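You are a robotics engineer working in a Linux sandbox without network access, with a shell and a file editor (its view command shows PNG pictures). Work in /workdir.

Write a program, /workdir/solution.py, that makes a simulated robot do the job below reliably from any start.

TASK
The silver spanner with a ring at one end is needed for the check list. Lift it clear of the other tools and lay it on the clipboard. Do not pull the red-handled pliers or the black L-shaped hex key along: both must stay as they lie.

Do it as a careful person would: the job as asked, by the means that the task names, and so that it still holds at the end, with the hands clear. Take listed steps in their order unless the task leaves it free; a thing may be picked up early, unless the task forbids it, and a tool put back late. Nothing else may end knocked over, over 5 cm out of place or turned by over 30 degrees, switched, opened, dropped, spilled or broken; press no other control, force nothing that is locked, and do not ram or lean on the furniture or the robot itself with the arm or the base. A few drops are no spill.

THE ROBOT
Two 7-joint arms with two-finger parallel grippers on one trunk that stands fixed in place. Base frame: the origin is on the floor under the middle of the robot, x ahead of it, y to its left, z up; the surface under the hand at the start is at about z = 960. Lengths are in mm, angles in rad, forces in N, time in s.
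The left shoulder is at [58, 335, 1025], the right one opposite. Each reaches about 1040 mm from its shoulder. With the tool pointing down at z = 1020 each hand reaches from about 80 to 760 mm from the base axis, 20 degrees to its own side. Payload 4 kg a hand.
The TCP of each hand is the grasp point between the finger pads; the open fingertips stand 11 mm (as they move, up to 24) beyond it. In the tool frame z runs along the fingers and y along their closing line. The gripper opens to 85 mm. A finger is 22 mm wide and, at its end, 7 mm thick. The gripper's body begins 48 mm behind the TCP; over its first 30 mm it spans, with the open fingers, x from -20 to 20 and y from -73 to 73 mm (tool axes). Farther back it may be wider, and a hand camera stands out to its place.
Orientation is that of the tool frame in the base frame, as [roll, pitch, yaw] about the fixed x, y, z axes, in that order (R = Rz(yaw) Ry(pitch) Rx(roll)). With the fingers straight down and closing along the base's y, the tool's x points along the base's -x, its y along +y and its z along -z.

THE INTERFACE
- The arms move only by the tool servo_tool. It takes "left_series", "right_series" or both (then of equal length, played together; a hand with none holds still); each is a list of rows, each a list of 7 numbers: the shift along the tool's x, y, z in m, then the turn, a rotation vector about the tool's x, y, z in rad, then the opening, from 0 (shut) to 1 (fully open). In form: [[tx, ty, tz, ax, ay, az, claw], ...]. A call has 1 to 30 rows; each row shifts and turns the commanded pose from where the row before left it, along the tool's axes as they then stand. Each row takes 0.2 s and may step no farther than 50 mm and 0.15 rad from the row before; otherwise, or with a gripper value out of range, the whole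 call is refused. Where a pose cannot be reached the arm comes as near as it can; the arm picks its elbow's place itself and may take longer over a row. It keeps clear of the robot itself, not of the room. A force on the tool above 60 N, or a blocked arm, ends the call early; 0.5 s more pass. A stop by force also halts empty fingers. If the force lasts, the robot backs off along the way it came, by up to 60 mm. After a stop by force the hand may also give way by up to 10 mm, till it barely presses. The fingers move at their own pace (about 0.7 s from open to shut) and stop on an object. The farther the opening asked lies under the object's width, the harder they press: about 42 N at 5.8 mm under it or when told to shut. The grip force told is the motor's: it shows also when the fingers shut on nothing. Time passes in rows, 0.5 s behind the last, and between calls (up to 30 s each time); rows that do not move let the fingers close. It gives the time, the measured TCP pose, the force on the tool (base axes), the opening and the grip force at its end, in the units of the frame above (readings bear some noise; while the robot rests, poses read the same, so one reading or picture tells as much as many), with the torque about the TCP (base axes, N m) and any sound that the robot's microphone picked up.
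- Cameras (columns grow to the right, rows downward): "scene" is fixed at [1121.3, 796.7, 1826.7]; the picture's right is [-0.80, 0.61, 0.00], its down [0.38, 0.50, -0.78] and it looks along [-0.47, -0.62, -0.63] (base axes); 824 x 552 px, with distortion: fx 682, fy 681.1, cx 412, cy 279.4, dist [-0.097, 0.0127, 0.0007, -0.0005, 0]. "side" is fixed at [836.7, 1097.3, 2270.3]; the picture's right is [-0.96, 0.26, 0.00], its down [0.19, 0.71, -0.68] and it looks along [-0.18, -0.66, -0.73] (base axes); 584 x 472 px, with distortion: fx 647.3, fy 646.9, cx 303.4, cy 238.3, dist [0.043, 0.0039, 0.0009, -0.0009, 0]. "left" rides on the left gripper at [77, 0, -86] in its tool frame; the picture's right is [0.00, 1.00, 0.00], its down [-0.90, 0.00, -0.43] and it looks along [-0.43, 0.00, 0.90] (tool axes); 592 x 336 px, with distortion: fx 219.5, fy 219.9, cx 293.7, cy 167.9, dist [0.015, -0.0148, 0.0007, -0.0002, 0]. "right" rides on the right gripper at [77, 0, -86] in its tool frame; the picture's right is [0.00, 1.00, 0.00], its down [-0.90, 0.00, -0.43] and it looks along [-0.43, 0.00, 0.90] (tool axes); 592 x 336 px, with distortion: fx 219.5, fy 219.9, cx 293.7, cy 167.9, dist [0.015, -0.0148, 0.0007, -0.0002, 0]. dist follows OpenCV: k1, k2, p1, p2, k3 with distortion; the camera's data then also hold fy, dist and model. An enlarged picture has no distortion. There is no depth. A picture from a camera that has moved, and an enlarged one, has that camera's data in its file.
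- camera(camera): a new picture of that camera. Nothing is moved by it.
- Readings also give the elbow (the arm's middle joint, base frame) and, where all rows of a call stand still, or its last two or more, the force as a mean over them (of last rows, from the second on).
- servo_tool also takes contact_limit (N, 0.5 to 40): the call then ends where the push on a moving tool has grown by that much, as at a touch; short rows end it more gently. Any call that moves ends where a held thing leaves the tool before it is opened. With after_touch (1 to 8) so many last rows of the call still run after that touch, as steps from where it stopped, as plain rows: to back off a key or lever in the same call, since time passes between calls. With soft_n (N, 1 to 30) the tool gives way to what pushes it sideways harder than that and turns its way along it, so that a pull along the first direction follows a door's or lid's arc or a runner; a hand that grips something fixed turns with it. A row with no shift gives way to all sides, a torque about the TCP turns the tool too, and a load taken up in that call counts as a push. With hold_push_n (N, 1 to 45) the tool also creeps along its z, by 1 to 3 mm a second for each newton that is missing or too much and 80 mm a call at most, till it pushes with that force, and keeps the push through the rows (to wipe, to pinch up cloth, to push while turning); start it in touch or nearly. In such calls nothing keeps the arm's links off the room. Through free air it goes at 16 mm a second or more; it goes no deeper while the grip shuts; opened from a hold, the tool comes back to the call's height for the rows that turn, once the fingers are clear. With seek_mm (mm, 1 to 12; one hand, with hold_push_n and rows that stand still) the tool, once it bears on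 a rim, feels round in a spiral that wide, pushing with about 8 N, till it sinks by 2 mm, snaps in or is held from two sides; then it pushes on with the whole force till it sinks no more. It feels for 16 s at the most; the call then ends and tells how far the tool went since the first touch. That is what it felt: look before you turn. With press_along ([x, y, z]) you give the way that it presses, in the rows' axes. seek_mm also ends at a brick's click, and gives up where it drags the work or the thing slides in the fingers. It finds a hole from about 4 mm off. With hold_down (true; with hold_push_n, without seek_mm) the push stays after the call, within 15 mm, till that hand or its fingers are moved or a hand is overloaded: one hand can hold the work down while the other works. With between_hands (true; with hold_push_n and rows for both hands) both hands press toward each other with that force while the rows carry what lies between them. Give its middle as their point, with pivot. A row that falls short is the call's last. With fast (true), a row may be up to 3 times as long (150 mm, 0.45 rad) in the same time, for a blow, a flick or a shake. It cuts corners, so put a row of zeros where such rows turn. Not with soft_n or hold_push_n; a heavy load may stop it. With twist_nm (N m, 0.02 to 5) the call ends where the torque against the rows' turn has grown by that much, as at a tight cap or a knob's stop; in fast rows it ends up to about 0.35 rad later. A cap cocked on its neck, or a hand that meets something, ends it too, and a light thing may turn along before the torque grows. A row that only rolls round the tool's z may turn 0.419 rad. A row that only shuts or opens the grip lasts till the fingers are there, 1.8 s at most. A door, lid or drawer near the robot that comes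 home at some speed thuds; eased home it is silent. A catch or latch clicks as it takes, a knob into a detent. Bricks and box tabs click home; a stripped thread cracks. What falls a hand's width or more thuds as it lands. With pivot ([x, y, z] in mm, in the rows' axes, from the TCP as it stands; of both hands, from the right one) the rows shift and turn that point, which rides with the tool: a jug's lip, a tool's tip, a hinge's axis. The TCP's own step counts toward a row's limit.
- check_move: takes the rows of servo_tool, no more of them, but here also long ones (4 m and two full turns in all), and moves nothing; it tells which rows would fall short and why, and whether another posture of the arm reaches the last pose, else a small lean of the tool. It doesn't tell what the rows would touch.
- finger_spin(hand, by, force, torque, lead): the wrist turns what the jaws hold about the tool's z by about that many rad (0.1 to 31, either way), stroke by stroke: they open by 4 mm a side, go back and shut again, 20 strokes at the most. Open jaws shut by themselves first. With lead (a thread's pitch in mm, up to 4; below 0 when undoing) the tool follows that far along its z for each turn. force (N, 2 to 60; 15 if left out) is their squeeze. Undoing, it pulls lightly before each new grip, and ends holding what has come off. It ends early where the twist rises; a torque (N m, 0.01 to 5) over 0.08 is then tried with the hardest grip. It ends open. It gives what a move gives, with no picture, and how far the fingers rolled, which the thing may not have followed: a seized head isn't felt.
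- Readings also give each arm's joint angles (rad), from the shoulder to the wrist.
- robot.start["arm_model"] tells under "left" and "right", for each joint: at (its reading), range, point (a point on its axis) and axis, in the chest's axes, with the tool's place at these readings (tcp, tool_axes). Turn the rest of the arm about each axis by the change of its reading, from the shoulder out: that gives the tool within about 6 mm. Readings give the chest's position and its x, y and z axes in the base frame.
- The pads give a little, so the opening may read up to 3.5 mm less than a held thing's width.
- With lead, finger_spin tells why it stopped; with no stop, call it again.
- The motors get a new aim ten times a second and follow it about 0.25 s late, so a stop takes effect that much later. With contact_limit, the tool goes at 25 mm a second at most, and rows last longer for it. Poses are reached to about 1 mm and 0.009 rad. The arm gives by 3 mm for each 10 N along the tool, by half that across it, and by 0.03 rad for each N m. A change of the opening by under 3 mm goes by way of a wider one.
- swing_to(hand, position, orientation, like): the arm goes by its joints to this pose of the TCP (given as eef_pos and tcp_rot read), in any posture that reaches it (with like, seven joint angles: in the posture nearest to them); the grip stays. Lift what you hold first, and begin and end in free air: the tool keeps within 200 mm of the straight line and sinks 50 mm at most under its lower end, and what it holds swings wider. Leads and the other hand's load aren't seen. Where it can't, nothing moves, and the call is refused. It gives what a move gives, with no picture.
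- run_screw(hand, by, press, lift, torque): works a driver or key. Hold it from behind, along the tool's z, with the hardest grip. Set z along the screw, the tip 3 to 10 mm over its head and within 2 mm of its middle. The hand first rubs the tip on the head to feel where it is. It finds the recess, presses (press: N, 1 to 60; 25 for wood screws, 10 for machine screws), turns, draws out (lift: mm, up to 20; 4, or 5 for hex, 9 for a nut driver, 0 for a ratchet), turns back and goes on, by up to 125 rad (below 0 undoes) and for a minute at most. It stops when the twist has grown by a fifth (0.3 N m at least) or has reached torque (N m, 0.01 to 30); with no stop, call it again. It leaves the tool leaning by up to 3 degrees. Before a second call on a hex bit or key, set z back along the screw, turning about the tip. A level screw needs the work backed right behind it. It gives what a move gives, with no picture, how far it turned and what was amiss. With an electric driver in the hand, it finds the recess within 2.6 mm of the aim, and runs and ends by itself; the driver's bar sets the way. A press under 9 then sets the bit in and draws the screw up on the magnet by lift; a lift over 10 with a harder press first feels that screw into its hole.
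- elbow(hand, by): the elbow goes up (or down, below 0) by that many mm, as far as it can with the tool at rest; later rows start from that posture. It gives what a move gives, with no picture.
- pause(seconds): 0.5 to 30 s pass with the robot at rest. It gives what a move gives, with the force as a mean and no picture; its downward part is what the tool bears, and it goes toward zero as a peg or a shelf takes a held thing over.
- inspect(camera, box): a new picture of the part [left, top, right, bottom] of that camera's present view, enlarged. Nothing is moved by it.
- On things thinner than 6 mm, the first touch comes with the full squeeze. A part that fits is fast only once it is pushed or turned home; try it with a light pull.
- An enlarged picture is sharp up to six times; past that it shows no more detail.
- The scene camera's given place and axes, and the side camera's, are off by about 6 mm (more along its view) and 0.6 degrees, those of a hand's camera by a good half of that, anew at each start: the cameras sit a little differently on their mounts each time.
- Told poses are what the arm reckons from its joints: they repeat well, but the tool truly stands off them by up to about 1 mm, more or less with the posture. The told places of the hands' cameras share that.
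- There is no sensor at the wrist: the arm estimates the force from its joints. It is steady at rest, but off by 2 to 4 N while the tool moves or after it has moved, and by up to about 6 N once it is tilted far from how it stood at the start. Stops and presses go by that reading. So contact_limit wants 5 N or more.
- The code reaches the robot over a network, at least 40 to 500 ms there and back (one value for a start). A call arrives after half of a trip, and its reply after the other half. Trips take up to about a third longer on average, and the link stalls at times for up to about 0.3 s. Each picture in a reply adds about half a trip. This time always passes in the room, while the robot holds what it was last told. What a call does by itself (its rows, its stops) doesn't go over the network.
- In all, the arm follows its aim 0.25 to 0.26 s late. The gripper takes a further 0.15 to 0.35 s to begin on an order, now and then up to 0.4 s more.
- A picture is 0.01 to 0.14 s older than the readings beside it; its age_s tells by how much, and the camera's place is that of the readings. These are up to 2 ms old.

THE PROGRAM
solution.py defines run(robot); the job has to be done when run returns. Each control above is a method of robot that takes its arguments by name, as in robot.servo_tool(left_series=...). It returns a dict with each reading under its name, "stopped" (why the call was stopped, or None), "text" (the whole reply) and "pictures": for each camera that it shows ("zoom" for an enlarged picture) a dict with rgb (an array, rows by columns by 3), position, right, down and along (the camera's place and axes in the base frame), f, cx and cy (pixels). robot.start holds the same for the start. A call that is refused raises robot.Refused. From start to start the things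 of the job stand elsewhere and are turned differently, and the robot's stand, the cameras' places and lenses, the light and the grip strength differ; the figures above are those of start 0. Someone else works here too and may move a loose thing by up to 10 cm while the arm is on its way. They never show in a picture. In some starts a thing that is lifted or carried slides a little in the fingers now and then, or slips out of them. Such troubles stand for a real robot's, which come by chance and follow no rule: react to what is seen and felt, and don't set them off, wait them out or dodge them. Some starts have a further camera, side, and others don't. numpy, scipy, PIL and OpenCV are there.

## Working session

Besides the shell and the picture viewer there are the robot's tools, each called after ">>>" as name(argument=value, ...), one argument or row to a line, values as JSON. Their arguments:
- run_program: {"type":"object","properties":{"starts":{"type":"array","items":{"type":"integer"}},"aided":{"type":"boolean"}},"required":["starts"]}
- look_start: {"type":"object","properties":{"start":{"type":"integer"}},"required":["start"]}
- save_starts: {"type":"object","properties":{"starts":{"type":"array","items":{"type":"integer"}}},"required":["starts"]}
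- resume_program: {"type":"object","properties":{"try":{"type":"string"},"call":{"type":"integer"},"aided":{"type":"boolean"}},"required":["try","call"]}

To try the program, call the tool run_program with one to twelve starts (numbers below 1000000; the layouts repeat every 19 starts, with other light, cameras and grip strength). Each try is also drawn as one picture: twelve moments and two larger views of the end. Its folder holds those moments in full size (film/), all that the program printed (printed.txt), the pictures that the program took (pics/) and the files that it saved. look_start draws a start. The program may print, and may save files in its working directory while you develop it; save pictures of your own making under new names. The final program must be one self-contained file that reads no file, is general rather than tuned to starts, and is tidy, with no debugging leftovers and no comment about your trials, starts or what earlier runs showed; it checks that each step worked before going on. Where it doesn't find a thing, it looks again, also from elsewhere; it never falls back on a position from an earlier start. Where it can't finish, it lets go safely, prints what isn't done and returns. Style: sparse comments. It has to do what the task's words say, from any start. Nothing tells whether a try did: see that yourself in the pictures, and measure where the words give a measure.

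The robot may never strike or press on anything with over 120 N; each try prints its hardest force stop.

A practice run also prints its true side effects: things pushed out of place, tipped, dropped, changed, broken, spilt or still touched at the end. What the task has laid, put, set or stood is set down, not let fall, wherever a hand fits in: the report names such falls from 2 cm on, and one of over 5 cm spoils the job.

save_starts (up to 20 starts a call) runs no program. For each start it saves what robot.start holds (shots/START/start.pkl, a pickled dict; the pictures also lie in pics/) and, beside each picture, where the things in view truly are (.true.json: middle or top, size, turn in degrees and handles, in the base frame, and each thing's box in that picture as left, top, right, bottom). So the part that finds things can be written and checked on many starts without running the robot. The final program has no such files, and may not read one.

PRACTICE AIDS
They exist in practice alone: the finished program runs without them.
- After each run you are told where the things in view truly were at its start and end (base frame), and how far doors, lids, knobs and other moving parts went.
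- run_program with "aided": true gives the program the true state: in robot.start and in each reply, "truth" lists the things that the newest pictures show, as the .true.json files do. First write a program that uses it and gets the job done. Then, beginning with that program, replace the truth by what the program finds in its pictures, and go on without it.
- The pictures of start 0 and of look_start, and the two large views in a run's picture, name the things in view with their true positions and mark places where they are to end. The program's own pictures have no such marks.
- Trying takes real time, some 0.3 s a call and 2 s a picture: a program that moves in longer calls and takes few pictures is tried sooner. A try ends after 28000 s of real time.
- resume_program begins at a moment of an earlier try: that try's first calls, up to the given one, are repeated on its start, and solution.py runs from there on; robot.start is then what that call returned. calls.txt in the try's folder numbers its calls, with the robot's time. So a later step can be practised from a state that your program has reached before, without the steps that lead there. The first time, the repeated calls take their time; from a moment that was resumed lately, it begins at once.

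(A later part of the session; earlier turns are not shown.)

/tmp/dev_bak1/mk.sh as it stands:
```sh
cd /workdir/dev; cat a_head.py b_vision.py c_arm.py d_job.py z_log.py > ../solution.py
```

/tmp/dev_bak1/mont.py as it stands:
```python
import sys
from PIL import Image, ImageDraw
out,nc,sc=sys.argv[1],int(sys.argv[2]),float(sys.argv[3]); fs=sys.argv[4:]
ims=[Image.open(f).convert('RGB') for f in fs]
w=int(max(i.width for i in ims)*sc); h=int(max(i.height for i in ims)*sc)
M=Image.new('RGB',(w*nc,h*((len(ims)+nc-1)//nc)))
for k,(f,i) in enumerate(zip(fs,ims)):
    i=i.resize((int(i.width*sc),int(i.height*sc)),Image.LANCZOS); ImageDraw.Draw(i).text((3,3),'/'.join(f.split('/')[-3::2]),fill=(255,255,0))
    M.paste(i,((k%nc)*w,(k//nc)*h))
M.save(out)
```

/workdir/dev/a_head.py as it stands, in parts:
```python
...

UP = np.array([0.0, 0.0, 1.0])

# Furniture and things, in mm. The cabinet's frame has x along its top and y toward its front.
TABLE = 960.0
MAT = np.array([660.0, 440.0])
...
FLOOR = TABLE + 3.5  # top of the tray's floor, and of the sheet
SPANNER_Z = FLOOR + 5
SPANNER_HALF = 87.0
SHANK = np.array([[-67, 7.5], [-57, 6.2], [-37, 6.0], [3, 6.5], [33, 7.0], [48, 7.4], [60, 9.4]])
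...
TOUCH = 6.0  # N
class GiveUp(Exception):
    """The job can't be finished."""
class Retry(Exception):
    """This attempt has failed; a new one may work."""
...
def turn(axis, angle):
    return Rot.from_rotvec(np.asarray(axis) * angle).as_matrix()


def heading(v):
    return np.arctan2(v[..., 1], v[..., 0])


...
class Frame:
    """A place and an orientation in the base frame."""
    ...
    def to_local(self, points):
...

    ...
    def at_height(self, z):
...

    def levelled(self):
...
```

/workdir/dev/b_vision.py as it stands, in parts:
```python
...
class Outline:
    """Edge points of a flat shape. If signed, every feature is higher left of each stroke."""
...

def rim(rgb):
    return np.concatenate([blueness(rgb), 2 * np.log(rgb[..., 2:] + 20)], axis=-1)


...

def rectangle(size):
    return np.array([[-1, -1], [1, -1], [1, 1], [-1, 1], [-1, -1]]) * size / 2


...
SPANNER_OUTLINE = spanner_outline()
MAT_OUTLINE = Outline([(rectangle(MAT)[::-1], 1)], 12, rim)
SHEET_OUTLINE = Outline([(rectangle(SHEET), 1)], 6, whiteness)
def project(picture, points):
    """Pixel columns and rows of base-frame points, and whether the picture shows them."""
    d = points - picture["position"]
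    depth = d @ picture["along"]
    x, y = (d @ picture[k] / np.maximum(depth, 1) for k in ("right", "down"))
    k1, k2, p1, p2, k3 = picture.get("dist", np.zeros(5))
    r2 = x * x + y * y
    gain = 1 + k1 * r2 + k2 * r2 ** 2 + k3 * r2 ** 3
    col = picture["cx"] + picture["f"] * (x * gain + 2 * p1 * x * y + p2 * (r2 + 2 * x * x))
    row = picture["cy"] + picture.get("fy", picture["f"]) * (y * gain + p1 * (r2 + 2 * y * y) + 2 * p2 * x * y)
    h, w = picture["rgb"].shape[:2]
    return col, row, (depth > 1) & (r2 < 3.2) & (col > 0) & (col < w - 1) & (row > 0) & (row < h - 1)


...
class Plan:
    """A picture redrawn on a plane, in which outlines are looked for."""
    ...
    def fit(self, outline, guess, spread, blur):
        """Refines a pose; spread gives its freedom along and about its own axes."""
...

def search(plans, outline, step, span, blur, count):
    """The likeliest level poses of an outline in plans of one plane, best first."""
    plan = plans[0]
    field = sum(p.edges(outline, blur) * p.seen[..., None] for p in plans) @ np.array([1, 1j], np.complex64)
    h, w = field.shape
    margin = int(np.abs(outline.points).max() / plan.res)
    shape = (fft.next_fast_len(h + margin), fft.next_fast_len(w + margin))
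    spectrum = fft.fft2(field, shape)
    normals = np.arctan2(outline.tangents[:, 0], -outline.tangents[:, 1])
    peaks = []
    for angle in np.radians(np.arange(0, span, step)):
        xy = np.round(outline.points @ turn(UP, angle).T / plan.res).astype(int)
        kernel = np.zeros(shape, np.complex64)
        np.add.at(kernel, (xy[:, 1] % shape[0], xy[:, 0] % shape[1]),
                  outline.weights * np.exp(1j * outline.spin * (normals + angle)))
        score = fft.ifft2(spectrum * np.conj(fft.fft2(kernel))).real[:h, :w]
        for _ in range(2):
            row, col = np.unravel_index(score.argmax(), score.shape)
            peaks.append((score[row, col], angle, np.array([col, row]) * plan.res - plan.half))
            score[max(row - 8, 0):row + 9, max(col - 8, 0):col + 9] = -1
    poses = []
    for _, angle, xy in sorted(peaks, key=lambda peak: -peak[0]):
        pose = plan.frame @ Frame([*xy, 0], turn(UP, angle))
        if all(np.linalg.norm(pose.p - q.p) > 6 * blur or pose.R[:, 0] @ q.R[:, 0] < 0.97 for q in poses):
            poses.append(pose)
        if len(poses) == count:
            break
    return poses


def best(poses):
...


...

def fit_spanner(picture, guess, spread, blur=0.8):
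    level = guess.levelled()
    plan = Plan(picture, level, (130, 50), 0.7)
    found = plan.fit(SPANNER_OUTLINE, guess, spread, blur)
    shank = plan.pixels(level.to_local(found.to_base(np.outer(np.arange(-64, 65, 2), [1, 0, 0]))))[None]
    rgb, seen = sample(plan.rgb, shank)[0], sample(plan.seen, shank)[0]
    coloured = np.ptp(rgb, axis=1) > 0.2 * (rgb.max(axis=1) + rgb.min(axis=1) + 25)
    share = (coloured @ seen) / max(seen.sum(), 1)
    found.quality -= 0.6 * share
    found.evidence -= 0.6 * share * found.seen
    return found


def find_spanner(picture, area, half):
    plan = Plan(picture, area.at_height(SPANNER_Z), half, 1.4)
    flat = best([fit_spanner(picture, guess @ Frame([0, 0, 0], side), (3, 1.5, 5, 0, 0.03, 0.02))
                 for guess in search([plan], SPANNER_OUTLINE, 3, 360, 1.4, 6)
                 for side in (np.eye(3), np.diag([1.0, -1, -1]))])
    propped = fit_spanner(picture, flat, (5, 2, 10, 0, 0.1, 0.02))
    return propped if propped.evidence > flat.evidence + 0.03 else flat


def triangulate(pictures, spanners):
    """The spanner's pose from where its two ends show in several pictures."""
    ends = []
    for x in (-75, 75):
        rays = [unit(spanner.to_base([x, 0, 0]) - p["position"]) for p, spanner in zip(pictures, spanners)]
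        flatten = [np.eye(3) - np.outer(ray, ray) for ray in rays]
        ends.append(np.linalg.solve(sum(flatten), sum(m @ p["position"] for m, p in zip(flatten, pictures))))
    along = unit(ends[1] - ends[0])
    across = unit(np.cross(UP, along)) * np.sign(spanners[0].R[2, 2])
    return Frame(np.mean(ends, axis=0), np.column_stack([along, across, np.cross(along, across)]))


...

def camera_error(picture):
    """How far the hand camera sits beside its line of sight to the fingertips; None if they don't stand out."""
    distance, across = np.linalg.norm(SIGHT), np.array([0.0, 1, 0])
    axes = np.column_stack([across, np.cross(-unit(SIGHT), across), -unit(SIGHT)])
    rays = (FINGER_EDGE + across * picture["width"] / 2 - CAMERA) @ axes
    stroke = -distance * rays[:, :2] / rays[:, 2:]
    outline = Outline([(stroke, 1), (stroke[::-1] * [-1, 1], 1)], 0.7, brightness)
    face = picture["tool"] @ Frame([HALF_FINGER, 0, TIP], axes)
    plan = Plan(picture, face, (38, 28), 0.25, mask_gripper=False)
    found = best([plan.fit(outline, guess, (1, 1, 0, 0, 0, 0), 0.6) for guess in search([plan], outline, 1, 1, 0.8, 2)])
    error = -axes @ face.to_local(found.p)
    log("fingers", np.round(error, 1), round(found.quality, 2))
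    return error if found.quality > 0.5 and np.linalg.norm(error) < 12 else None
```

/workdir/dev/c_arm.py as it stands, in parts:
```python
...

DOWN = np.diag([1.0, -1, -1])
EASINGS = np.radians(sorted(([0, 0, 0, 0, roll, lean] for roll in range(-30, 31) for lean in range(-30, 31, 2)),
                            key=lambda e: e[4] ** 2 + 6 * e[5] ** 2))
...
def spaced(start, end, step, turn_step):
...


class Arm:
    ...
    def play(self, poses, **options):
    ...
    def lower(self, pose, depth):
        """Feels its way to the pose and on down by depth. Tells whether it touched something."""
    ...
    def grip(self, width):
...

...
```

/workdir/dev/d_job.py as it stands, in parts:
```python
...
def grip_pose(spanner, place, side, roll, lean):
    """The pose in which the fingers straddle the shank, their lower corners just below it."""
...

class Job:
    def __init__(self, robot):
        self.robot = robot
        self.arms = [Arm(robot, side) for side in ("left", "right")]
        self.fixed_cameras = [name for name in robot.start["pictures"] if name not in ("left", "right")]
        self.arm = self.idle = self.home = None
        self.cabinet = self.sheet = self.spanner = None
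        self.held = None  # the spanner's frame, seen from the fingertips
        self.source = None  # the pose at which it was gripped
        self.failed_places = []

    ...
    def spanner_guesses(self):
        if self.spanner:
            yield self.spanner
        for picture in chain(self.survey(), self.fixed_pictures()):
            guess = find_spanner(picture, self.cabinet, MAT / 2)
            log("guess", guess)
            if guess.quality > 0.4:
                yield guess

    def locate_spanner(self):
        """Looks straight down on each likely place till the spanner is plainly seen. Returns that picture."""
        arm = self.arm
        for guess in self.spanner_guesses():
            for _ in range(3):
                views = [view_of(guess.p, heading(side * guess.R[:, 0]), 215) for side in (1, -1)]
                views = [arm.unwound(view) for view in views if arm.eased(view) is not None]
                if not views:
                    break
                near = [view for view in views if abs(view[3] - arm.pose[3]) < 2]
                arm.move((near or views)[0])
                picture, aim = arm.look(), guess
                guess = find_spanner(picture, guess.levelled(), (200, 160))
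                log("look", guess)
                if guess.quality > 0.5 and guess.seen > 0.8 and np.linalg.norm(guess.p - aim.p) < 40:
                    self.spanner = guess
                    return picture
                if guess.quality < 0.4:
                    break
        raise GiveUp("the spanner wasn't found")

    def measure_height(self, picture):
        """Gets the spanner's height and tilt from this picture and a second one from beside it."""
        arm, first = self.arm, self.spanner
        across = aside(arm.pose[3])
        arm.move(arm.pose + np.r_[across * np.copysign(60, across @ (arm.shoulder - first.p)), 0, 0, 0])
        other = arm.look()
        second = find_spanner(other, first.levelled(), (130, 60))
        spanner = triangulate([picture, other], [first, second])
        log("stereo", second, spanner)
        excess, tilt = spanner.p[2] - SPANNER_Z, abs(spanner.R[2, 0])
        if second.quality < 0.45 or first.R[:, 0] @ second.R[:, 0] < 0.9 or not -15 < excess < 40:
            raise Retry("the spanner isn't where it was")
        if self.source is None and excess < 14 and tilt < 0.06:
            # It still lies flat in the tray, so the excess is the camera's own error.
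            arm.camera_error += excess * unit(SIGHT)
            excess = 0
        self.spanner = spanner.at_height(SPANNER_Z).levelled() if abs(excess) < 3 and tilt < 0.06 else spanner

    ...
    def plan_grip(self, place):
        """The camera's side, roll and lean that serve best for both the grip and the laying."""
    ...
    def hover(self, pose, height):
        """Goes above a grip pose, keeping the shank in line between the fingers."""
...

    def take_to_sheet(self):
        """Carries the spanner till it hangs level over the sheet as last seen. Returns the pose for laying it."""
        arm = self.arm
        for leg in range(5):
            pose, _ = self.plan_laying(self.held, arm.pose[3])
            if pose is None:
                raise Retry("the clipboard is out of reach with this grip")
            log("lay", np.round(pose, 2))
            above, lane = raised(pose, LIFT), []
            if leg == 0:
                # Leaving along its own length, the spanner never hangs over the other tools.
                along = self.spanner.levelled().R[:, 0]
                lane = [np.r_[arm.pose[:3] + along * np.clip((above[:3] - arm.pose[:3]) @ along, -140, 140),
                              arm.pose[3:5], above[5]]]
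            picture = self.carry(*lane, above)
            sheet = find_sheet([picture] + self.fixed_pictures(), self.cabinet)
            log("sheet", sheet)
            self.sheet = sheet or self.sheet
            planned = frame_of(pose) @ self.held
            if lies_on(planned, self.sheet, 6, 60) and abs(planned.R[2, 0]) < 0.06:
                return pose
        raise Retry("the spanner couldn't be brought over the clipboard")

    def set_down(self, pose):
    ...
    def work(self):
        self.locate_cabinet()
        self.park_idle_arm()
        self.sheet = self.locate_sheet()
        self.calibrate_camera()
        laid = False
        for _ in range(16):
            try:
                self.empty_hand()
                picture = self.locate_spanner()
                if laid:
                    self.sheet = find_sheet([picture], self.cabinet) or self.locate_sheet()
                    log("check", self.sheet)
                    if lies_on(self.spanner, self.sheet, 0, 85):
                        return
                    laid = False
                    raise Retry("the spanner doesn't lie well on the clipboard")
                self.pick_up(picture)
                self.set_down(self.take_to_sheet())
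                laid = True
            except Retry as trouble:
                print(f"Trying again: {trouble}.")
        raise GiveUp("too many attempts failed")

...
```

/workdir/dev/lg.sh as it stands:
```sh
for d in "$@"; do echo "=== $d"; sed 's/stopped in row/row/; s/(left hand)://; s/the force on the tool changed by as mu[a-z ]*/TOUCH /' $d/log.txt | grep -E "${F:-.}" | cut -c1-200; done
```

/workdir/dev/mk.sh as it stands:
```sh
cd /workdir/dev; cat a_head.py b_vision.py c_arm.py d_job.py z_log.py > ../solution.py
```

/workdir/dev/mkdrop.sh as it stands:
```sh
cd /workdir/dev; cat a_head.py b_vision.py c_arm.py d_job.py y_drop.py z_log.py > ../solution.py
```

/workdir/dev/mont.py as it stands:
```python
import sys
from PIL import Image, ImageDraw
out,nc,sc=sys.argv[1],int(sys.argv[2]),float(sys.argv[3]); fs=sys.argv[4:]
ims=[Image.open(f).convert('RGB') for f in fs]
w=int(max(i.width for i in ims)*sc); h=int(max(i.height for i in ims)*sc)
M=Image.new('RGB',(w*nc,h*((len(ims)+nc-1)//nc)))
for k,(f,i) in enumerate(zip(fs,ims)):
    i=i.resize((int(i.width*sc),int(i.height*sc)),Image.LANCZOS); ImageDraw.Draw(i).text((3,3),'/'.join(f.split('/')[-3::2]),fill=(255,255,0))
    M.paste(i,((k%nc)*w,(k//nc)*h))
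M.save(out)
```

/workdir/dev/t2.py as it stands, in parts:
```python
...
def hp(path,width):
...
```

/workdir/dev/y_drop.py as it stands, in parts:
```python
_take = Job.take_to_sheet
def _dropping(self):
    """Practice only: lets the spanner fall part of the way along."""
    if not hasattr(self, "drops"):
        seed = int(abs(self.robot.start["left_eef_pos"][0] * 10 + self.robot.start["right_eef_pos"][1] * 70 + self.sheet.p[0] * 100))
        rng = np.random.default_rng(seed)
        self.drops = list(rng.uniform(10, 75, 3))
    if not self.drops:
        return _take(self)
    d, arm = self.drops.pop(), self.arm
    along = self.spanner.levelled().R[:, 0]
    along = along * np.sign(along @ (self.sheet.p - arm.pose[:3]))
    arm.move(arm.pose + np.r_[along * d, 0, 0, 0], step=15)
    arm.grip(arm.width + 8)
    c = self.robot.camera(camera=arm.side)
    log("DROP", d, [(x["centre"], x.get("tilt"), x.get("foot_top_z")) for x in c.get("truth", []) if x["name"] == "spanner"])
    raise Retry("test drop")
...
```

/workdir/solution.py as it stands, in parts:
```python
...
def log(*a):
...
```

View /tmp/m.png

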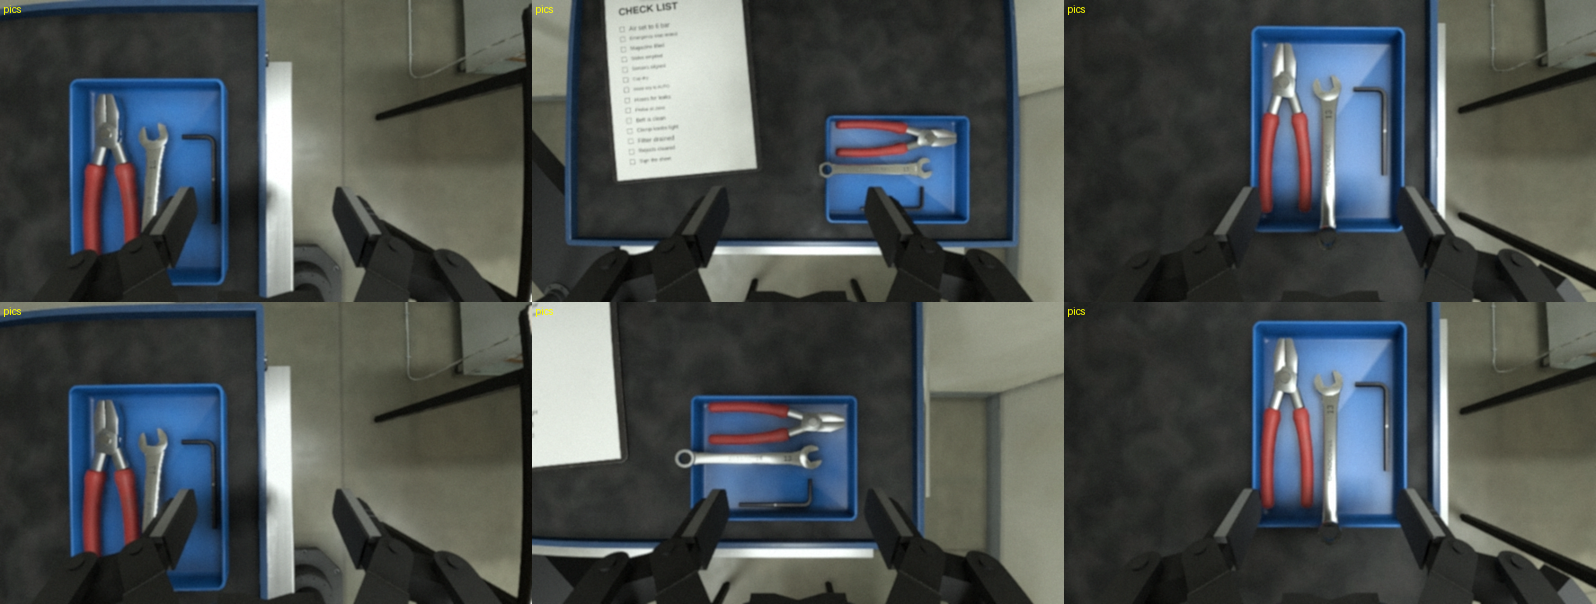

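```bash
cd /workdir/dev && python3 - <<'E'
s=open('b_vision.py').read()
s=s.replace('''MAT_OUTLINE = Outline(''','''ON_EDGE_OUTLINE = Outline([(rectangle(np.array([2 * SPANNER_HALF, 5])), 1)], 3, colour, signed=False)
MAT_OUTLINE = Outline(''')
s=s.replace('''def fit_spanner(picture, guess, spread, blur=0.8):''','''def fit_spanner(picture, guess, spread, outline=SPANNER_OUTLINE):''')
s=s.replace("plan.fit(SPANNER_OUTLINE, guess, spread, blur)","plan.fit(outline, guess, spread, 0.8)")
a=s.index("def find_spanner(")
b=s.index("def triangulate(")
s=s[:a]+'''def find_spanner(picture, cabinet, area, half, outline=SPANNER_OUTLINE):
    """The best match in an area of the mat, lying either on the floor or about as high as the tray's rim."""
    fits = []
    for z in (SPANNER_Z, RIM - 2):
        plan = Plan(picture, area.levelled().at_height(z), half, 1.4)
        plan.seen *= (np.abs(cabinet.to_local(plan.grid)[..., :2]) < MAT / 2 - 12).all(axis=-1)
        fits += [fit_spanner(picture, guess @ Frame([0, 0, 0], side), (3, 1.5, 5, 0, 0.04, 0.02), outline)
                 for guess in search([plan], outline, 3, 360, 1.4, 5) for side in (np.eye(3), DOWN)]
    return best(fits + [fit_spanner(picture, best(fits), (4, 1, 4, 0, 0.08, 0.01), outline)])


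'''+s[b:]
s=s.replace('''def camera_error(picture):''','''def free_side(picture, spanner):
    """The level direction across the spanner that leads away from the pliers' red handles."""
    plan = Plan(picture, spanner.levelled(), (130, 70), 2)
    red = plan.rgb[..., 0] > 1.6 * plan.rgb[..., 1:].max(axis=-1) + 10
    return plan.frame.R[:, 1] * np.copysign(1, -plan.frame.to_local(plan.grid[red])[:, 1].sum())


def camera_error(picture):''')
open('b_vision.py','w').write(s)
s=open('a_head.py').read()
s=s.replace('''UP = np.array([0.0, 0.0, 1.0])
''','''UP = np.array([0.0, 0.0, 1.0])
DOWN = np.diag([1.0, -1, -1])
''')
s=s.replace('''SPANNER_Z = FLOOR + 5
''','''RIM = TABLE + 25
SPANNER_Z = FLOOR + 5
''')
open('a_head.py','w').write(s)
s=open('c_arm.py').read()
s=s.replace("DOWN = np.diag([1.0, -1, -1])\n","")
open('c_arm.py','w').write(s)
E
sh mk.sh; cat > t15.py <<'E'
from t2 import hp
import glob,re,sys,time
from multiprocessing import Pool
exec(open('../solution.py').read())
cv2.setNumThreads(1)
def fmt(x): return "(%.0f %.0f %.0f y%.0f p%.2f e%.2f q%.2f s%.2f)" % (*x.p, np.degrees(heading(x.R[:, 0])), x.R[2, 0],x.evidence, x.quality, x.seen)
def one(a):
    f,cab=a
    p=hp(f,85)
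    c=p['position']+p['along']*(968-p['position'][2])/p['along'][2]
    if not 200<p['position'][2]-960<225: return None
    area=Frame(c,p['tool'].R).levelled()
    t=time.time(); a=find_spanner(p,cab,area,(200,160)); t=time.time()-t
    b=find_spanner(p,cab,area,(200,160),ON_EDGE_OUTLINE)
    return f"{f[8:-4]} {fmt(a)} {fmt(b)} {np.round(free_side(p,a)[:2],1)} {t:.1f}"
jobs=[]
for run in sys.argv[1:]:
    m=re.findall(r'cabinet \((\S+) (\S+) \S+ y(\S+)',open(run+'/log.txt').read())[-1]
    cab=Frame([float(m[0]),float(m[1]),960],turn(UP,np.radians(float(m[2]))))
    jobs+=[(f,cab) for f in sorted(glob.glob(run+'/pics/*_left.png')+glob.glob(run+'/pics/*_right.png'))]
with Pool(4) as P:
    for r in P.map(one,jobs):
        if r: print(r.replace('/pics',''))
E
nproc; time python3 t15.py ../runs/015_start21 ../runs/015_start4 ../runs/015_start3
```

```text
2
015_start21/025_left (490 10 967 y-136 p0.04 e0.58 q0.78 s1.00) (536 -61 966 y-134 p-0.01 e0.05 q0.25 s1.00) [-0.7  0.7] 2.5
015_start21/028_left (489 9 966 y-135 p-0.01 e0.64 q0.84 s1.00) (427 49 967 y45 p-0.01 e0.10 q0.30 s1.00) [-0.7  0.7] 2.5
015_start21/033_left (489 9 961 y-136 p0.09 e0.43 q0.80 s0.72) (326 -65 995 y-45 p-0.02 e0.05 q0.25 s1.00) [-0.7  0.7] 2.5
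015_start21/057_left (539 55 979 y-136 p-0.11 e0.56 q0.76 s1.00) (443 67 977 y-136 p-0.08 e0.12 q0.33 s0.97) [-0.7  0.7] 2.4
015_start21/061_left (541 56 978 y-139 p-0.06 e0.58 q0.82 s0.95) (437 59 968 y-135 p0.01 e0.13 q0.33 s0.99) [-0.7  0.7] 2.8
015_start21/086_left (557 57 970 y-131 p0.06 e0.07 q0.27 s1.00) (540 48 964 y-135 p0.08 e0.65 q0.85 s1.00) [-0.8  0.7] 2.7
015_start21/103_left (633 350 979 y35 p0.01 e0.24 q0.44 s1.00) (787 337 966 y123 p-0.02 e0.53 q0.73 s1.00) [ 0.6 -0.8] 2.3
015_start21/106_left (656 379 984 y-148 p0.03 e0.19 q0.48 s0.67) (670 366 964 y-149 p0.08 e0.30 q0.71 s0.60) [-0.5  0.9] 2.3
015_start21/117_left (686 129 980 y124 p0.01 e0.18 q0.38 s1.00) (661 144 990 y-56 p0.07 e0.64 q0.85 s0.99) [0.8 0.6] 2.3
015_start21/121_left (629 348 970 y35 p0.02 e0.25 q0.45 s1.00) (778 333 989 y124 p-0.00 e0.55 q0.75 s1.00) [ 0.6 -0.8] 2.6
015_start21/124_left (649 373 987 y-146 p-0.01 e0.27 q0.51 s0.86) (679 367 956 y-149 p0.10 e0.54 q0.74 s0.99) [-0.6  0.8] 2.4
015_start21/127_left (649 353 992 y41 p-0.03 e0.25 q0.45 s1.00) (790 337 963 y124 p0.01 e0.55 q0.75 s1.00) [ 0.7 -0.8] 2.7
015_start4/025_right (764 -291 966 y-46 p0.03 e0.46 q0.66 s1.00) (842 -372 958 y-135 p-0.00 e0.00 q0.20 s1.00) [-0.7 -0.7] 2.4
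015_start4/029_right (764 -291 968 y-46 p0.01 e0.52 q0.77 s0.91) (720 -349 981 y135 p-0.00 e0.08 q0.28 s1.00) [-0.7 -0.7] 2.6
015_start4/034_right (765 -291 972 y-46 p0.04 e0.52 q0.78 s0.90) (921 -378 993 y47 p0.08 e0.07 q0.27 s1.00) [-0.7 -0.7] 2.8
015_start4/058_right (745 -271 979 y-45 p-0.09 e0.35 q0.55 s1.00) (725 -365 963 y-46 p-0.03 e0.10 q0.31 s0.99) [-0.7 -0.7] 2.5
015_start4/062_right (714 -326 961 y-47 p-0.01 e-0.25 q-0.05 s1.00) (711 -342 985 y-45 p-0.00 e0.06 q0.26 s0.99) [-0.7 -0.7] 2.6
015_start4/072_right (744 -270 977 y-45 p-0.00 e0.34 q0.54 s1.00) (729 -369 961 y133 p0.09 e0.10 q0.30 s0.99) [-0.7 -0.7] 2.7
015_start4/076_right (736 -348 964 y134 p-0.02 e-0.05 q0.15 s0.98) (713 -344 985 y-45 p0.01 e0.06 q0.27 s0.99) [0.7 0.7] 2.6
015_start4/084_right (744 -270 975 y-45 p-0.01 e0.33 q0.53 s1.00) (725 -363 964 y135 p0.02 e0.12 q0.32 s0.99) [-0.7 -0.7] 2.6
015_start4/087_right (736 -348 964 y134 p-0.06 e-0.13 q0.07 s1.00) (712 -344 987 y135 p-0.03 e0.07 q0.27 s0.99) [0.7 0.7] 2.4
015_start4/095_right (745 -270 981 y-45 p-0.09 e0.44 q0.64 s1.00) (842 -373 960 y45 p0.00 e0.00 q0.20 s1.00) [-0.7 -0.7] 2.3
015_start4/098_right (744 -270 981 y-47 p-0.04 e0.50 q0.79 s0.85) (720 -349 980 y135 p-0.01 e0.09 q0.29 s1.00) [-0.7 -0.7] 2.7
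015_start4/103_right (745 -271 981 y-45 p-0.10 e0.55 q0.75 s1.00) (715 -350 970 y-45 p-0.02 e0.14 q0.34 s0.97) [-0.7 -0.7] 2.5
015_start4/125_right (814 -255 967 y125 p-0.02 e-0.06 q0.14 s1.00) (712 -342 982 y135 p-0.01 e0.11 q0.31 s0.99) [0.8 0.6] 2.5
015_start4/129_right (778 -271 982 y-39 p0.01 e0.00 q0.20 s0.66) (718 -349 984 y135 p0.01 e0.04 q0.24 s1.00) [-0.6 -0.8] 2.6
015_start4/138_right (720 -246 981 y-45 p-0.12 e0.39 q0.59 s1.00) (709 -337 985 y-43 p0.10 e0.13 q0.34 s0.97) [-0.7 -0.7] 2.6
015_start4/141_right (715 -330 965 y-47 p-0.03 e-0.25 q-0.05 s1.00) (715 -347 986 y-45 p0.00 e0.04 q0.24 s1.00) [-0.7 -0.7] 2.7
015_start4/148_right (720 -246 980 y-45 p-0.10 e0.38 q0.58 s1.00) (710 -337 986 y136 p-0.04 e0.13 q0.34 s0.97) [-0.7 -0.7] 2.5
015_start4/152_right (776 -269 981 y-39 p0.02 e0.01 q0.21 s0.64) (716 -348 987 y135 p-0.01 e0.04 q0.24 s1.00) [-0.6 -0.8] 2.6
015_start4/159_right (720 -246 982 y-45 p-0.14 e0.39 q0.59 s1.00) (719 -349 981 y135 p-0.02 e0.11 q0.32 s0.99) [-0.7 -0.7] 2.6
015_start4/162_right (716 -330 965 y-47 p-0.02 e-0.20 q-0.00 s1.00) (711 -342 985 y135 p-0.01 e0.06 q0.26 s0.99) [-0.7 -0.7] 2.4
015_start4/169_right (740 145 966 y144 p-0.02 e0.20 q0.47 s0.75) (756 12 964 y-131 p0.02 e0.57 q0.78 s0.99) [0.6 0.8] 2.5
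015_start4/188_right (727 -252 980 y-45 p-0.16 e0.61 q0.81 s1.00) (687 -78 964 y-130 p0.01 e0.59 q0.79 s1.00) [-0.7 -0.7] 2.7
015_start4/208_right (682 -204 983 y-44 p0.08 e0.58 q0.78 s1.00) (694 -67 959 y50 p-0.00 e0.60 q0.80 s1.00) [-0.7 -0.7] 2.6
015_start4/211_right (682 -204 983 y-44 p0.08 e0.58 q0.78 s1.00) (693 -70 962 y50 p0.02 e0.60 q0.80 s1.00) [-0.7 -0.7] 2.4
015_start4/215_right (683 -204 982 y-41 p0.05 e0.52 q0.72 s1.00) (630 -166 978 y140 p0.00 e0.49 q0.70 s0.99) [-0.7 -0.8] 2.7
015_start4/219_right (681 -204 983 y-45 p0.15 e0.61 q0.81 s1.00) (638 -171 979 y138 p0.00 e0.56 q0.77 s0.99) [-0.7 -0.7] 2.4
015_start4/246_right (641 25 967 y-71 p-0.06 e0.36 q0.56 s1.00) (568 112 963 y51 p-0.03 e0.58 q0.78 s1.00) [-0.9 -0.3] 2.5
015_start3/025_left (412 87 969 y-136 p-0.00 e0.51 q0.71 s1.00) (334 5 957 y135 p-0.00 e0.02 q0.22 s1.00) [-0.7  0.7] 2.6
015_start3/028_left (412 87 969 y-136 p0.01 e0.52 q0.78 s0.89) (348 127 965 y45 p-0.01 e0.09 q0.29 s1.00) [-0.7  0.7] 2.6
015_start3/058_left (447 122 977 y-134 p-0.02 e0.39 q0.59 s1.00) (354 140 968 y-136 p-0.02 e0.11 q0.31 s0.99) [-0.7  0.7] 2.4
015_start3/062_left (459 54 982 y-146 p0.07 e0.03 q0.25 s0.63) (365 143 981 y-135 p-0.02 e0.11 q0.31 s0.99) [ 0.6 -0.8] 2.4
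015_start3/072_left (447 121 981 y-134 p-0.12 e0.41 q0.61 s1.00) (349 129 979 y-136 p-0.03 e0.11 q0.31 s0.99) [-0.7  0.7] 2.4
015_start3/076_left (459 55 983 y-145 p0.05 e0.02 q0.23 s0.66) (367 145 983 y45 p0.02 e0.08 q0.28 s1.00) [ 0.6 -0.8] 2.5
015_start3/080_left (340 116 966 y44 p-0.05 e-0.26 q-0.10 s0.87) (355 119 966 y-134 p-0.02 e-0.04 q0.16 s0.99) [ 0.7 -0.7] 2.6
015_start3/087_left (446 121 982 y-134 p-0.13 e0.40 q0.60 s1.00) (352 139 966 y45 p-0.02 e0.11 q0.32 s0.99) [-0.7  0.7] 2.4
015_start3/090_left (380 149 979 y-130 p-0.02 e-0.15 q-0.01 s0.73) (363 140 981 y-135 p-0.02 e0.11 q0.31 s0.99) [-0.8  0.6] 2.5
015_start3/098_left (448 122 982 y-134 p-0.05 e0.48 q0.70 s0.96) (339 123 972 y42 p0.12 e0.10 q0.31 s0.92) [-0.7  0.7] 2.5
015_start3/101_left (447 122 982 y-135 p-0.05 e0.43 q0.77 s0.77) (347 126 965 y-135 p0.01 e0.09 q0.29 s1.00) [-0.7  0.7] 2.5
015_start3/106_left (445 120 987 y-134 p-0.10 e0.61 q0.81 s1.00) (478 43 977 y44 p-0.06 e0.10 q0.31 s0.97) [-0.7  0.7] 2.5
015_start3/128_left (475 152 986 y-133 p-0.16 e0.54 q0.74 s1.00) (363 146 976 y43 p0.06 e0.11 q0.32 s0.98) [-0.7  0.7] 2.7
015_start3/131_left (475 152 985 y-133 p-0.15 e0.55 q0.75 s1.00) (362 151 963 y44 p0.02 e0.11 q0.31 s0.99) [-0.7  0.7] 2.6
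015_start3/135_left (479 147 969 y-137 p-0.02 e0.38 q0.75 s0.68) (365 144 959 y45 p0.04 e0.12 q0.32 s0.99) [-0.7  0.7] 2.6
015_start3/139_left (475 152 988 y-133 p-0.19 e0.49 q0.69 s1.00) (567 292 976 y-126 p-0.00 e0.59 q0.80 s0.99) [-0.7  0.7] 2.5
015_start3/159_left (493 173 985 y-135 p0.14 e0.53 q0.73 s1.00) (361 152 958 y42 p0.13 e0.11 q0.31 s0.99) [-0.7  0.7] 2.7
015_start3/163_left (493 173 985 y-135 p0.14 e0.57 q0.77 s1.00) (362 150 963 y44 p0.05 e0.08 q0.30 s0.82) [-0.7  0.7] 2.6
015_start3/166_left (492 171 982 y-134 p0.11 e0.45 q0.75 s0.83) (367 146 947 y44 p0.26 e0.11 q0.31 s0.98) [-0.7  0.7] 2.6
015_start3/170_left (494 174 985 y-135 p0.15 e0.56 q0.76 s1.00) (558 278 983 y52 p-0.06 e0.59 q0.80 s0.99) [-0.7  0.7] 2.5
015_start3/189_left (490 169 986 y-130 p0.14 e0.53 q0.73 s1.00) (469 127 980 y-116 p-0.03 e0.10 q0.30 s1.00) [-0.8  0.6] 2.5
015_start3/193_left (490 169 985 y-130 p0.14 e0.55 q0.75 s1.00) (362 153 958 y42 p0.17 e0.10 q0.30 s0.98) [-0.8  0.6] 2.5
015_start3/196_left (490 167 982 y-129 p0.09 e0.43 q0.73 s0.81) (469 135 949 y-126 p-0.05 e0.33 q0.53 s1.00) [-0.8  0.6] 1.4
015_start3/200_left (491 170 987 y-130 p0.16 e0.56 q0.76 s1.00) (556 285 952 y54 p-0.28 e0.67 q0.87 s1.00) [-0.8  0.6] 1.2
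015_start3/220_left (525 216 982 y-130 p0.06 e0.54 q0.74 s1.00) (546 286 987 y-135 p-0.05 e0.53 q0.73 s0.99) [-0.8  0.6] 2.6
015_start3/223_left (525 217 980 y-130 p0.08 e0.53 q0.73 s1.00) (550 293 944 y46 p-0.04 e0.43 q0.69 s0.87) [-0.8  0.6] 2.5
015_start3/227_left (525 216 979 y-129 p0.06 e0.43 q0.71 s0.84) (552 286 938 y44 p-0.19 e0.56 q0.78 s0.97) [-0.8  0.6] 2.6
015_start3/249_left (527 218 979 y-130 p0.04 e0.52 q0.72 s1.00) (590 125 960 y-43 p-0.24 e0.52 q0.72 s1.00) [-0.8  0.6] 2.4
015_start3/253_left (528 220 980 y-130 p0.08 e0.54 q0.74 s1.00) (549 293 940 y46 p-0.05 e0.46 q0.70 s0.92) [-0.8  0.6] 2.5
015_start3/256_left (528 218 979 y-129 p0.05 e0.42 q0.71 s0.83) (553 286 938 y-136 p0.18 e0.57 q0.78 s0.98) [-0.8  0.6] 2.3
015_start3/286_left (669 263 970 y-131 p0.06 e0.48 q0.68 s1.00) (719 160 966 y-134 p-0.02 e0.60 q0.81 s0.99) [-0.8  0.7] 1.2
real	1m25.651s
user	2m45.027s
sys	0m2.583s
```

```bash
cd /workdir/dev && python3 - <<'E'
s=open('b_vision.py').read()
s=s.replace("ON_EDGE_OUTLINE = Outline([(rectangle(np.array([2 * SPANNER_HALF, 5])), 1)], 3, colour, signed=False)","ON_EDGE_OUTLINE = Outline([(rectangle(np.array([2 * SPANNER_HALF, 5])), 1)], 3, paleness)")
s=s.replace('''def rim(rgb):''','''def paleness(rgb):
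    return np.log(rgb.min(axis=-1, keepdims=True) + 20)


def rim(rgb):''')
open('b_vision.py','w').write(s)
E
sh mk.sh; python3 t15.py ../runs/015_start21 ../runs/015_start10 | cut -c1-125; python3 mont.py /tmp/m.png 2 1.3 ../runs/015_start4/pics/{125,138}_right.png
```

```text
015_start21/025_left (490 10 967 y-136 p0.04 e0.58 q0.78 s1.00) (478 3 955 y-136 p0.02 e0.35 q0.55 s1.00) [-0.7  0.7] 2.3
015_start21/028_left (489 9 966 y-135 p-0.01 e0.64 q0.84 s1.00) (486 13 963 y-136 p0.02 e0.42 q0.62 s1.00) [-0.7  0.7] 2.3
015_start21/033_left (489 9 961 y-136 p0.09 e0.43 q0.80 s0.72) (499 24 958 y-136 p0.01 e0.37 q0.69 s0.75) [-0.7  0.7] 2.4
015_start21/057_left (539 55 979 y-136 p-0.11 e0.56 q0.76 s1.00) (533 52 949 y-137 p0.02 e0.42 q0.62 s1.00) [-0.7  0.7] 2.4
015_start21/061_left (541 56 978 y-139 p-0.06 e0.58 q0.82 s0.95) (539 51 958 y-141 p0.02 e0.48 q0.68 s1.00) [-0.7  0.7] 2.7
015_start21/086_left (557 57 970 y-131 p0.06 e0.07 q0.27 s1.00) (539 46 964 y45 p-0.01 e0.57 q0.77 s1.00) [-0.8  0.7] 2.3
015_start21/103_left (633 350 979 y35 p0.01 e0.24 q0.44 s1.00) (630 344 949 y36 p-0.03 e0.27 q0.47 s1.00) [ 0.6 -0.8] 2.4
015_start21/106_left (656 379 984 y-148 p0.03 e0.19 q0.48 s0.67) (668 367 959 y-149 p0.03 e0.22 q0.57 s0.60) [-0.5  0.9] 2.7
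015_start21/117_left (686 129 980 y124 p0.01 e0.18 q0.38 s1.00) (796 107 1002 y34 p-0.00 e0.33 q0.53 s1.00) [0.8 0.6] 2.1
015_start21/121_left (629 348 970 y35 p0.02 e0.25 q0.45 s1.00) (624 339 952 y36 p-0.10 e0.27 q0.47 s1.00) [ 0.6 -0.8] 2.4
015_start21/124_left (649 373 987 y-146 p-0.01 e0.27 q0.51 s0.86) (670 364 965 y32 p-0.05 e0.32 q0.54 s0.93) [-0.6  0.8] 2.3
015_start21/127_left (649 353 992 y41 p-0.03 e0.25 q0.45 s1.00) (785 334 979 y124 p-0.00 e0.29 q0.49 s1.00) [ 0.7 -0.8] 2.4
015_start10/025_left (495 2 961 y-136 p0.03 e0.59 q0.79 s1.00) (479 -7 964 y-137 p0.06 e0.34 q0.54 s1.00) [-0.7  0.7] 2.5
015_start10/029_left (494 0 961 y-135 p-0.03 e0.63 q0.83 s1.00) (491 5 959 y-137 p0.02 e0.42 q0.62 s1.00) [-0.7  0.7] 2.5
015_start10/034_left (494 1 960 y-136 p0.08 e0.43 q0.79 s0.73) (493 5 956 y-139 p0.18 e0.39 q0.63 s0.90) [-0.7  0.7] 2.3
015_start10/058_left (509 12 969 y-138 p-0.03 e0.57 q0.77 s1.00) (499 6 954 y-138 p0.02 e0.34 q0.54 s1.00) [-0.7  0.7] 2.4
015_start10/062_left (510 12 969 y-139 p-0.02 e0.63 q0.83 s1.00) (501 7 960 y-141 p0.03 e0.42 q0.62 s1.00) [-0.7  0.8] 2.5
015_start10/067_left (508 10 967 y-138 p0.01 e0.39 q0.81 s0.63) (506 12 958 y41 p-0.06 e0.36 q0.68 s0.75) [-0.7  0.7] 2.5
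015_start10/090_left (530 29 972 y-138 p-0.10 e0.56 q0.76 s1.00) (528 35 972 y-138 p-0.02 e0.34 q0.54 s1.00) [-0.7  0.7] 2.4
015_start10/094_left (531 29 971 y-140 p-0.05 e0.63 q0.83 s1.00) (530 35 968 y-142 p0.01 e0.43 q0.63 s1.00) [-0.6  0.8] 2.4
015_start10/099_left (530 28 971 y-138 p-0.05 e0.60 q0.80 s1.00) (528 33 966 y-139 p0.00 e0.37 q0.57 s1.00) [-0.7  0.7] 2.4
015_start10/121_left (565 56 975 y-141 p-0.12 e0.59 q0.79 s1.00) (564 59 965 y-143 p-0.01 e0.37 q0.57 s1.00) [-0.6  0.8] 2.4
015_start10/124_left (567 55 974 y-144 p-0.07 e0.51 q0.71 s1.00) (566 56 964 y34 p0.02 e0.41 q0.61 s1.00) [-0.6  0.8] 2.4
015_start10/143_left (711 76 981 y12 p0.00 e0.19 q0.39 s1.00) (589 187 973 y-74 p0.04 e0.33 q0.53 s1.00) [ 0.2 -1. ] 2.3
015_start10/151_left (695 164 960 y-135 p-0.03 e0.41 q0.61 s1.00) (798 205 976 y106 p0.00 e0.26 q0.46 s1.00) [-0.7  0.7] 2.4
015_start10/155_left (695 164 961 y-134 p-0.03 e0.40 q0.60 s1.00) (797 205 976 y107 p0.02 e0.28 q0.48 s0.97) [-0.7  0.7] 2.2
015_start10/158_left (695 164 961 y-135 p-0.02 e0.50 q0.70 s1.00) (610 134 971 y106 p0.09 e0.29 q0.51 s0.92) [-0.7  0.7] 2.3
015_start10/162_left (697 165 961 y-134 p-0.02 e0.41 q0.61 s1.00) (775 280 975 y105 p-0.02 e0.27 q0.48 s0.97) [-0.7  0.7] 2.4
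015_start10/175_left (696 163 961 y-134 p-0.03 e0.44 q0.64 s1.00) (798 201 976 y107 p0.02 e0.27 q0.48 s0.97) [-0.7  0.7] 1.9
015_start10/178_left (696 164 962 y-135 p0.00 e0.43 q0.63 s1.00) (619 123 972 y105 p0.22 e0.31 q0.51 s1.00) [-0.7  0.7] 1.1
015_start10/183_left (697 164 962 y-135 p-0.02 e0.41 q0.61 s1.00) (801 192 974 y107 p0.01 e0.26 q0.46 s1.00) [-0.7  0.7] 2.4
015_start10/211_left (692 209 962 y-134 p-0.07 e0.40 q0.60 s1.00) (803 194 974 y-73 p-0.02 e0.26 q0.46 s1.00) [-0.7  0.7] 1.8
```

View /tmp/m.png

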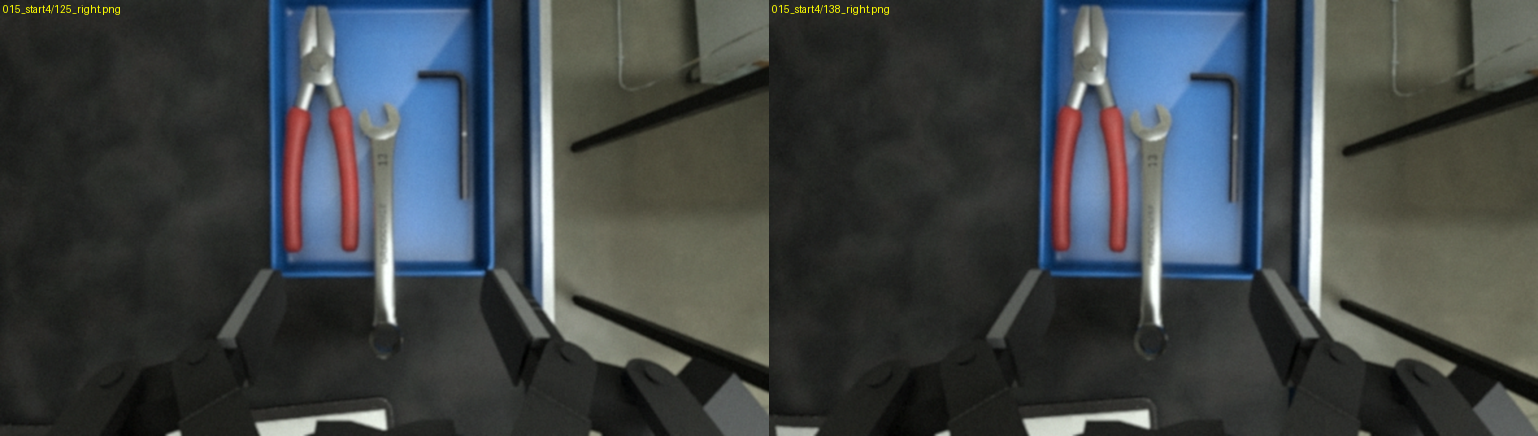

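```bash
cd /workdir/dev && python3 - <<'E'
s=open('b_vision.py').read()
s=s.replace('''def search(plans, outline, step, span, blur, count):
    """The likeliest level poses of an outline in plans of one plane, best first."""''','''def search(plans, outline, step, span, blur, count, allowed=True):
    """The likeliest level poses of an outline in plans of one plane, best first."""''')
s=s.replace("np.conj(fft.fft2(kernel))).real[:h, :w]","np.conj(fft.fft2(kernel))).real[:h, :w] * allowed")
s=s.replace('''        plan.seen *= (np.abs(cabinet.to_local(plan.grid)[..., :2]) < MAT / 2 - 12).all(axis=-1)
''','''        on_mat = (np.abs(cabinet.to_local(plan.grid)[..., :2]) < MAT / 2 - 10).all(axis=-1)
        allowed = cv2.dilate((on_mat & ~coloured(plan.rgb)).astype(np.uint8), None)
''')
s=s.replace("search([plan], outline, 3, 360, 1.4, 5)","search([plan], outline, 3, 360, 1.4, 5, allowed)")
s=s.replace('''    coloured = np.ptp(rgb, axis=1) > 0.2 * (rgb.max(axis=1) + rgb.min(axis=1) + 25)
    share = (coloured @ seen)''','''    share = (coloured(rgb) @ seen)''')
s=s.replace('''def rectangle(size):''','''def coloured(rgb):
    return np.ptp(rgb, axis=-1) > 0.2 * (rgb.max(axis=-1) + rgb.min(axis=-1) + 25)


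def rectangle(size):''')
open('b_vision.py','w').write(s)

s=open('d_job.py').read()
s=s.replace("guess = find_spanner(picture, self.cabinet, MAT / 2)","guess = find_spanner(picture, self.cabinet, self.cabinet, MAT / 2)")
s=s.replace("guess = find_spanner(picture, guess.levelled(), (200, 160))","guess = find_spanner(picture, self.cabinet, aim, (200, 160))")
s=s.replace("find_spanner(other, first.levelled(), (130, 60))","find_spanner(other, self.cabinet, first, (130, 60))")
s=s.replace('''                if guess.quality < 0.4:
                    break
        raise GiveUp("the spanner wasn't found")
''','''                if guess.quality < 0.5 and aim is self.spanner:
                    self.topple(picture)
                if guess.quality < 0.4:
                    break
        raise GiveUp("the spanner wasn't found")

    def topple(self, picture):
        """If the spanner has come to stand on its edge, tips it over with the fingertips above the tray's rim."""
        arm = self.arm
        seen = find_spanner(picture, self.cabinet, self.spanner, (200, 50), ON_EDGE_OUTLINE)
        log("edge", seen)
        if seen.quality < 0.62:
            return
        self.spanner = seen.levelled().at_height(RIM + 8)
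        pose = grip_pose(self.spanner, 0, *self.plan_grip(0))
        arm.grip(28)
        self.hover(pose, 40)
        if not arm.lower(pose, 0):
            arm.play(spaced(pose, pose + np.r_[24 * free_side(picture, seen), 0, 0, 0], 2, 0.1), contact_limit=TOUCH)
        raise Retry("the spanner stood on its edge")
''')
s=s.replace('''            raise Retry("the spanner isn't where it was")
        if self.source is None and excess''','''            self.spanner = None
            raise Retry("the spanner isn't where it was")
        if self.source is None and excess''')
s=s.replace('''    def take_to_sheet(self):''','''    def take_to_sheet(self, away):''')
s=s.replace('''                # Leaving along its own length, the spanner never hangs over the other tools.
                along = self.spanner.levelled().R[:, 0]
                lane = [np.r_[arm.pose[:3] + along * np.clip((above[:3] - arm.pose[:3]) @ along, -140, 140),
                              arm.pose[3:5], above[5]]]
''','''                # Leaving along its own length, the spanner never hangs over the other tools.
                along = self.spanner.levelled().R[:, 0]
                length = np.clip((above[:3] - arm.pose[:3]) @ along, -140, 140)
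                lane = [np.r_[arm.pose[:3] + length * along + 0.1 * abs(length) * away, arm.pose[3:5], above[5]]]
''')
s=s.replace("self.set_down(self.take_to_sheet())","self.set_down(self.take_to_sheet(free_side(picture, self.spanner)))")
open('d_job.py','w').write(s)
s=open('y_drop.py').read()
s=s.replace("def _dropping(self):","def _dropping(self, away):").replace("return _take(self)","return _take(self, away)").replace("np.r_[along * d, 0","np.r_[along * d + 0.1 * d * away, 0")
open('y_drop.py','w').write(s)
E
sh mk.sh; python3 t15.py ../runs/015_start4 ../runs/015_start3 | awk '{print $1,$2,$3,$4,$8,$9}' | paste - - | column -t | cut -c1-170; sh lg.sh ../runs/015_start21 | head -3; sed -n '68,80p' ../runs/015_start21/calls.txt | tr '\n' ';'
```

```text
=== ../runs/015_start21
cabinet (599.4 103.4 960.0 y44.9 p0.00)
cabinet (600.5 104.9 960.0 y45.3 p0.00)
68 107.5 s pause;69 107.6 s camera;70 108.5 s camera;71 108.8 s camera;72 113.1 s servo_tool;73 114.3 s pause;74 114.5 s camera;75 117.7 s servo_tool;76 118.8 s pause;77 119.0 s camera;78 123.2 s servo_tool;79 124.4 s pause;80 124.5 s camera;bash: column: command not found
```

```bash
cd /workdir/dev; python3 t15.py ../runs/015_start4 ../runs/015_start3 | awk '{print $1,$2,$3,$4,$8}' | sed 's/015_start//; s/_right//; s/_left//' | paste - - - ; sed -n '54,70p' ../runs/015_start21/calls.txt | tr '\n' ';'
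```

```text
4/025 (764 -291 966 q0.66	4/029 (764 -291 968 q0.77	4/034 (765 -291 972 q0.78
4/058 (745 -271 979 q0.55	4/062 (720 -357 986 q0.04	4/072 (744 -270 977 q0.54
4/076 (736 -348 964 q0.15	4/084 (744 -270 975 q0.53	4/087 (726 -362 982 q0.07
4/095 (745 -270 981 q0.64	4/098 (744 -270 981 q0.79	4/103 (745 -271 981 q0.75
4/125 (709 -350 987 q0.47	4/129 (724 -361 985 q0.07	4/138 (720 -246 981 q0.59
4/141 (722 -359 987 q0.05	4/148 (720 -246 980 q0.58	4/152 (724 -361 987 q0.06
4/159 (720 -246 982 q0.59	4/162 (727 -340 965 q0.07	4/169 (740 145 966 q0.47
4/188 (727 -252 980 q0.81	4/208 (682 -204 983 q0.78	4/211 (682 -204 983 q0.78
4/215 (683 -204 982 q0.72	4/219 (681 -204 983 q0.81	4/246 (641 25 967 q0.56
3/025 (412 87 969 q0.71	3/028 (412 87 969 q0.78	3/058 (352 143 987 q0.64
3/062 (338 117 959 q0.09	3/072 (447 121 981 q0.61	3/076 (337 117 960 q0.11
3/080 (313 120 984 q0.08	3/087 (351 142 985 q0.64	3/090 (375 141 980 q0.08
3/098 (448 122 982 q0.70	3/101 (447 122 982 q0.77	3/106 (445 120 987 q0.81
3/128 (475 152 986 q0.74	3/131 (475 152 985 q0.75	3/135 (479 147 969 q0.75
3/139 (475 152 988 q0.69	3/159 (493 173 985 q0.73	3/163 (493 173 985 q0.77
3/166 (492 171 982 q0.75	3/170 (494 174 985 q0.76	3/189 (490 169 986 q0.73
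3/193 (490 169 985 q0.75	3/196 (490 167 982 q0.73	3/200 (491 170 987 q0.76
3/220 (525 216 982 q0.74	3/223 (525 217 980 q0.73	3/227 (525 216 979 q0.71
3/249 (527 218 979 q0.72	3/253 (528 220 980 q0.74	3/256 (528 218 979 q0.71
3/286 (669 263 970 q0.68		
54 86.6 s pause;55 86.7 s camera;56 88.7 s servo_tool;57 89.9 s pause;58 90.0 s camera;59 91.2 s servo_tool;60 96.2 s servo_tool;61 97.5 s servo_tool;62 98.6 s pause;63 98.8 s camera;64 101.4 s servo_tool;65 102.8 s servo_tool;66 104.5 s servo_tool;67 106.3 s servo_tool;68 107.5 s pause;69 107.6 s camera;70 108.5 s camera;
```

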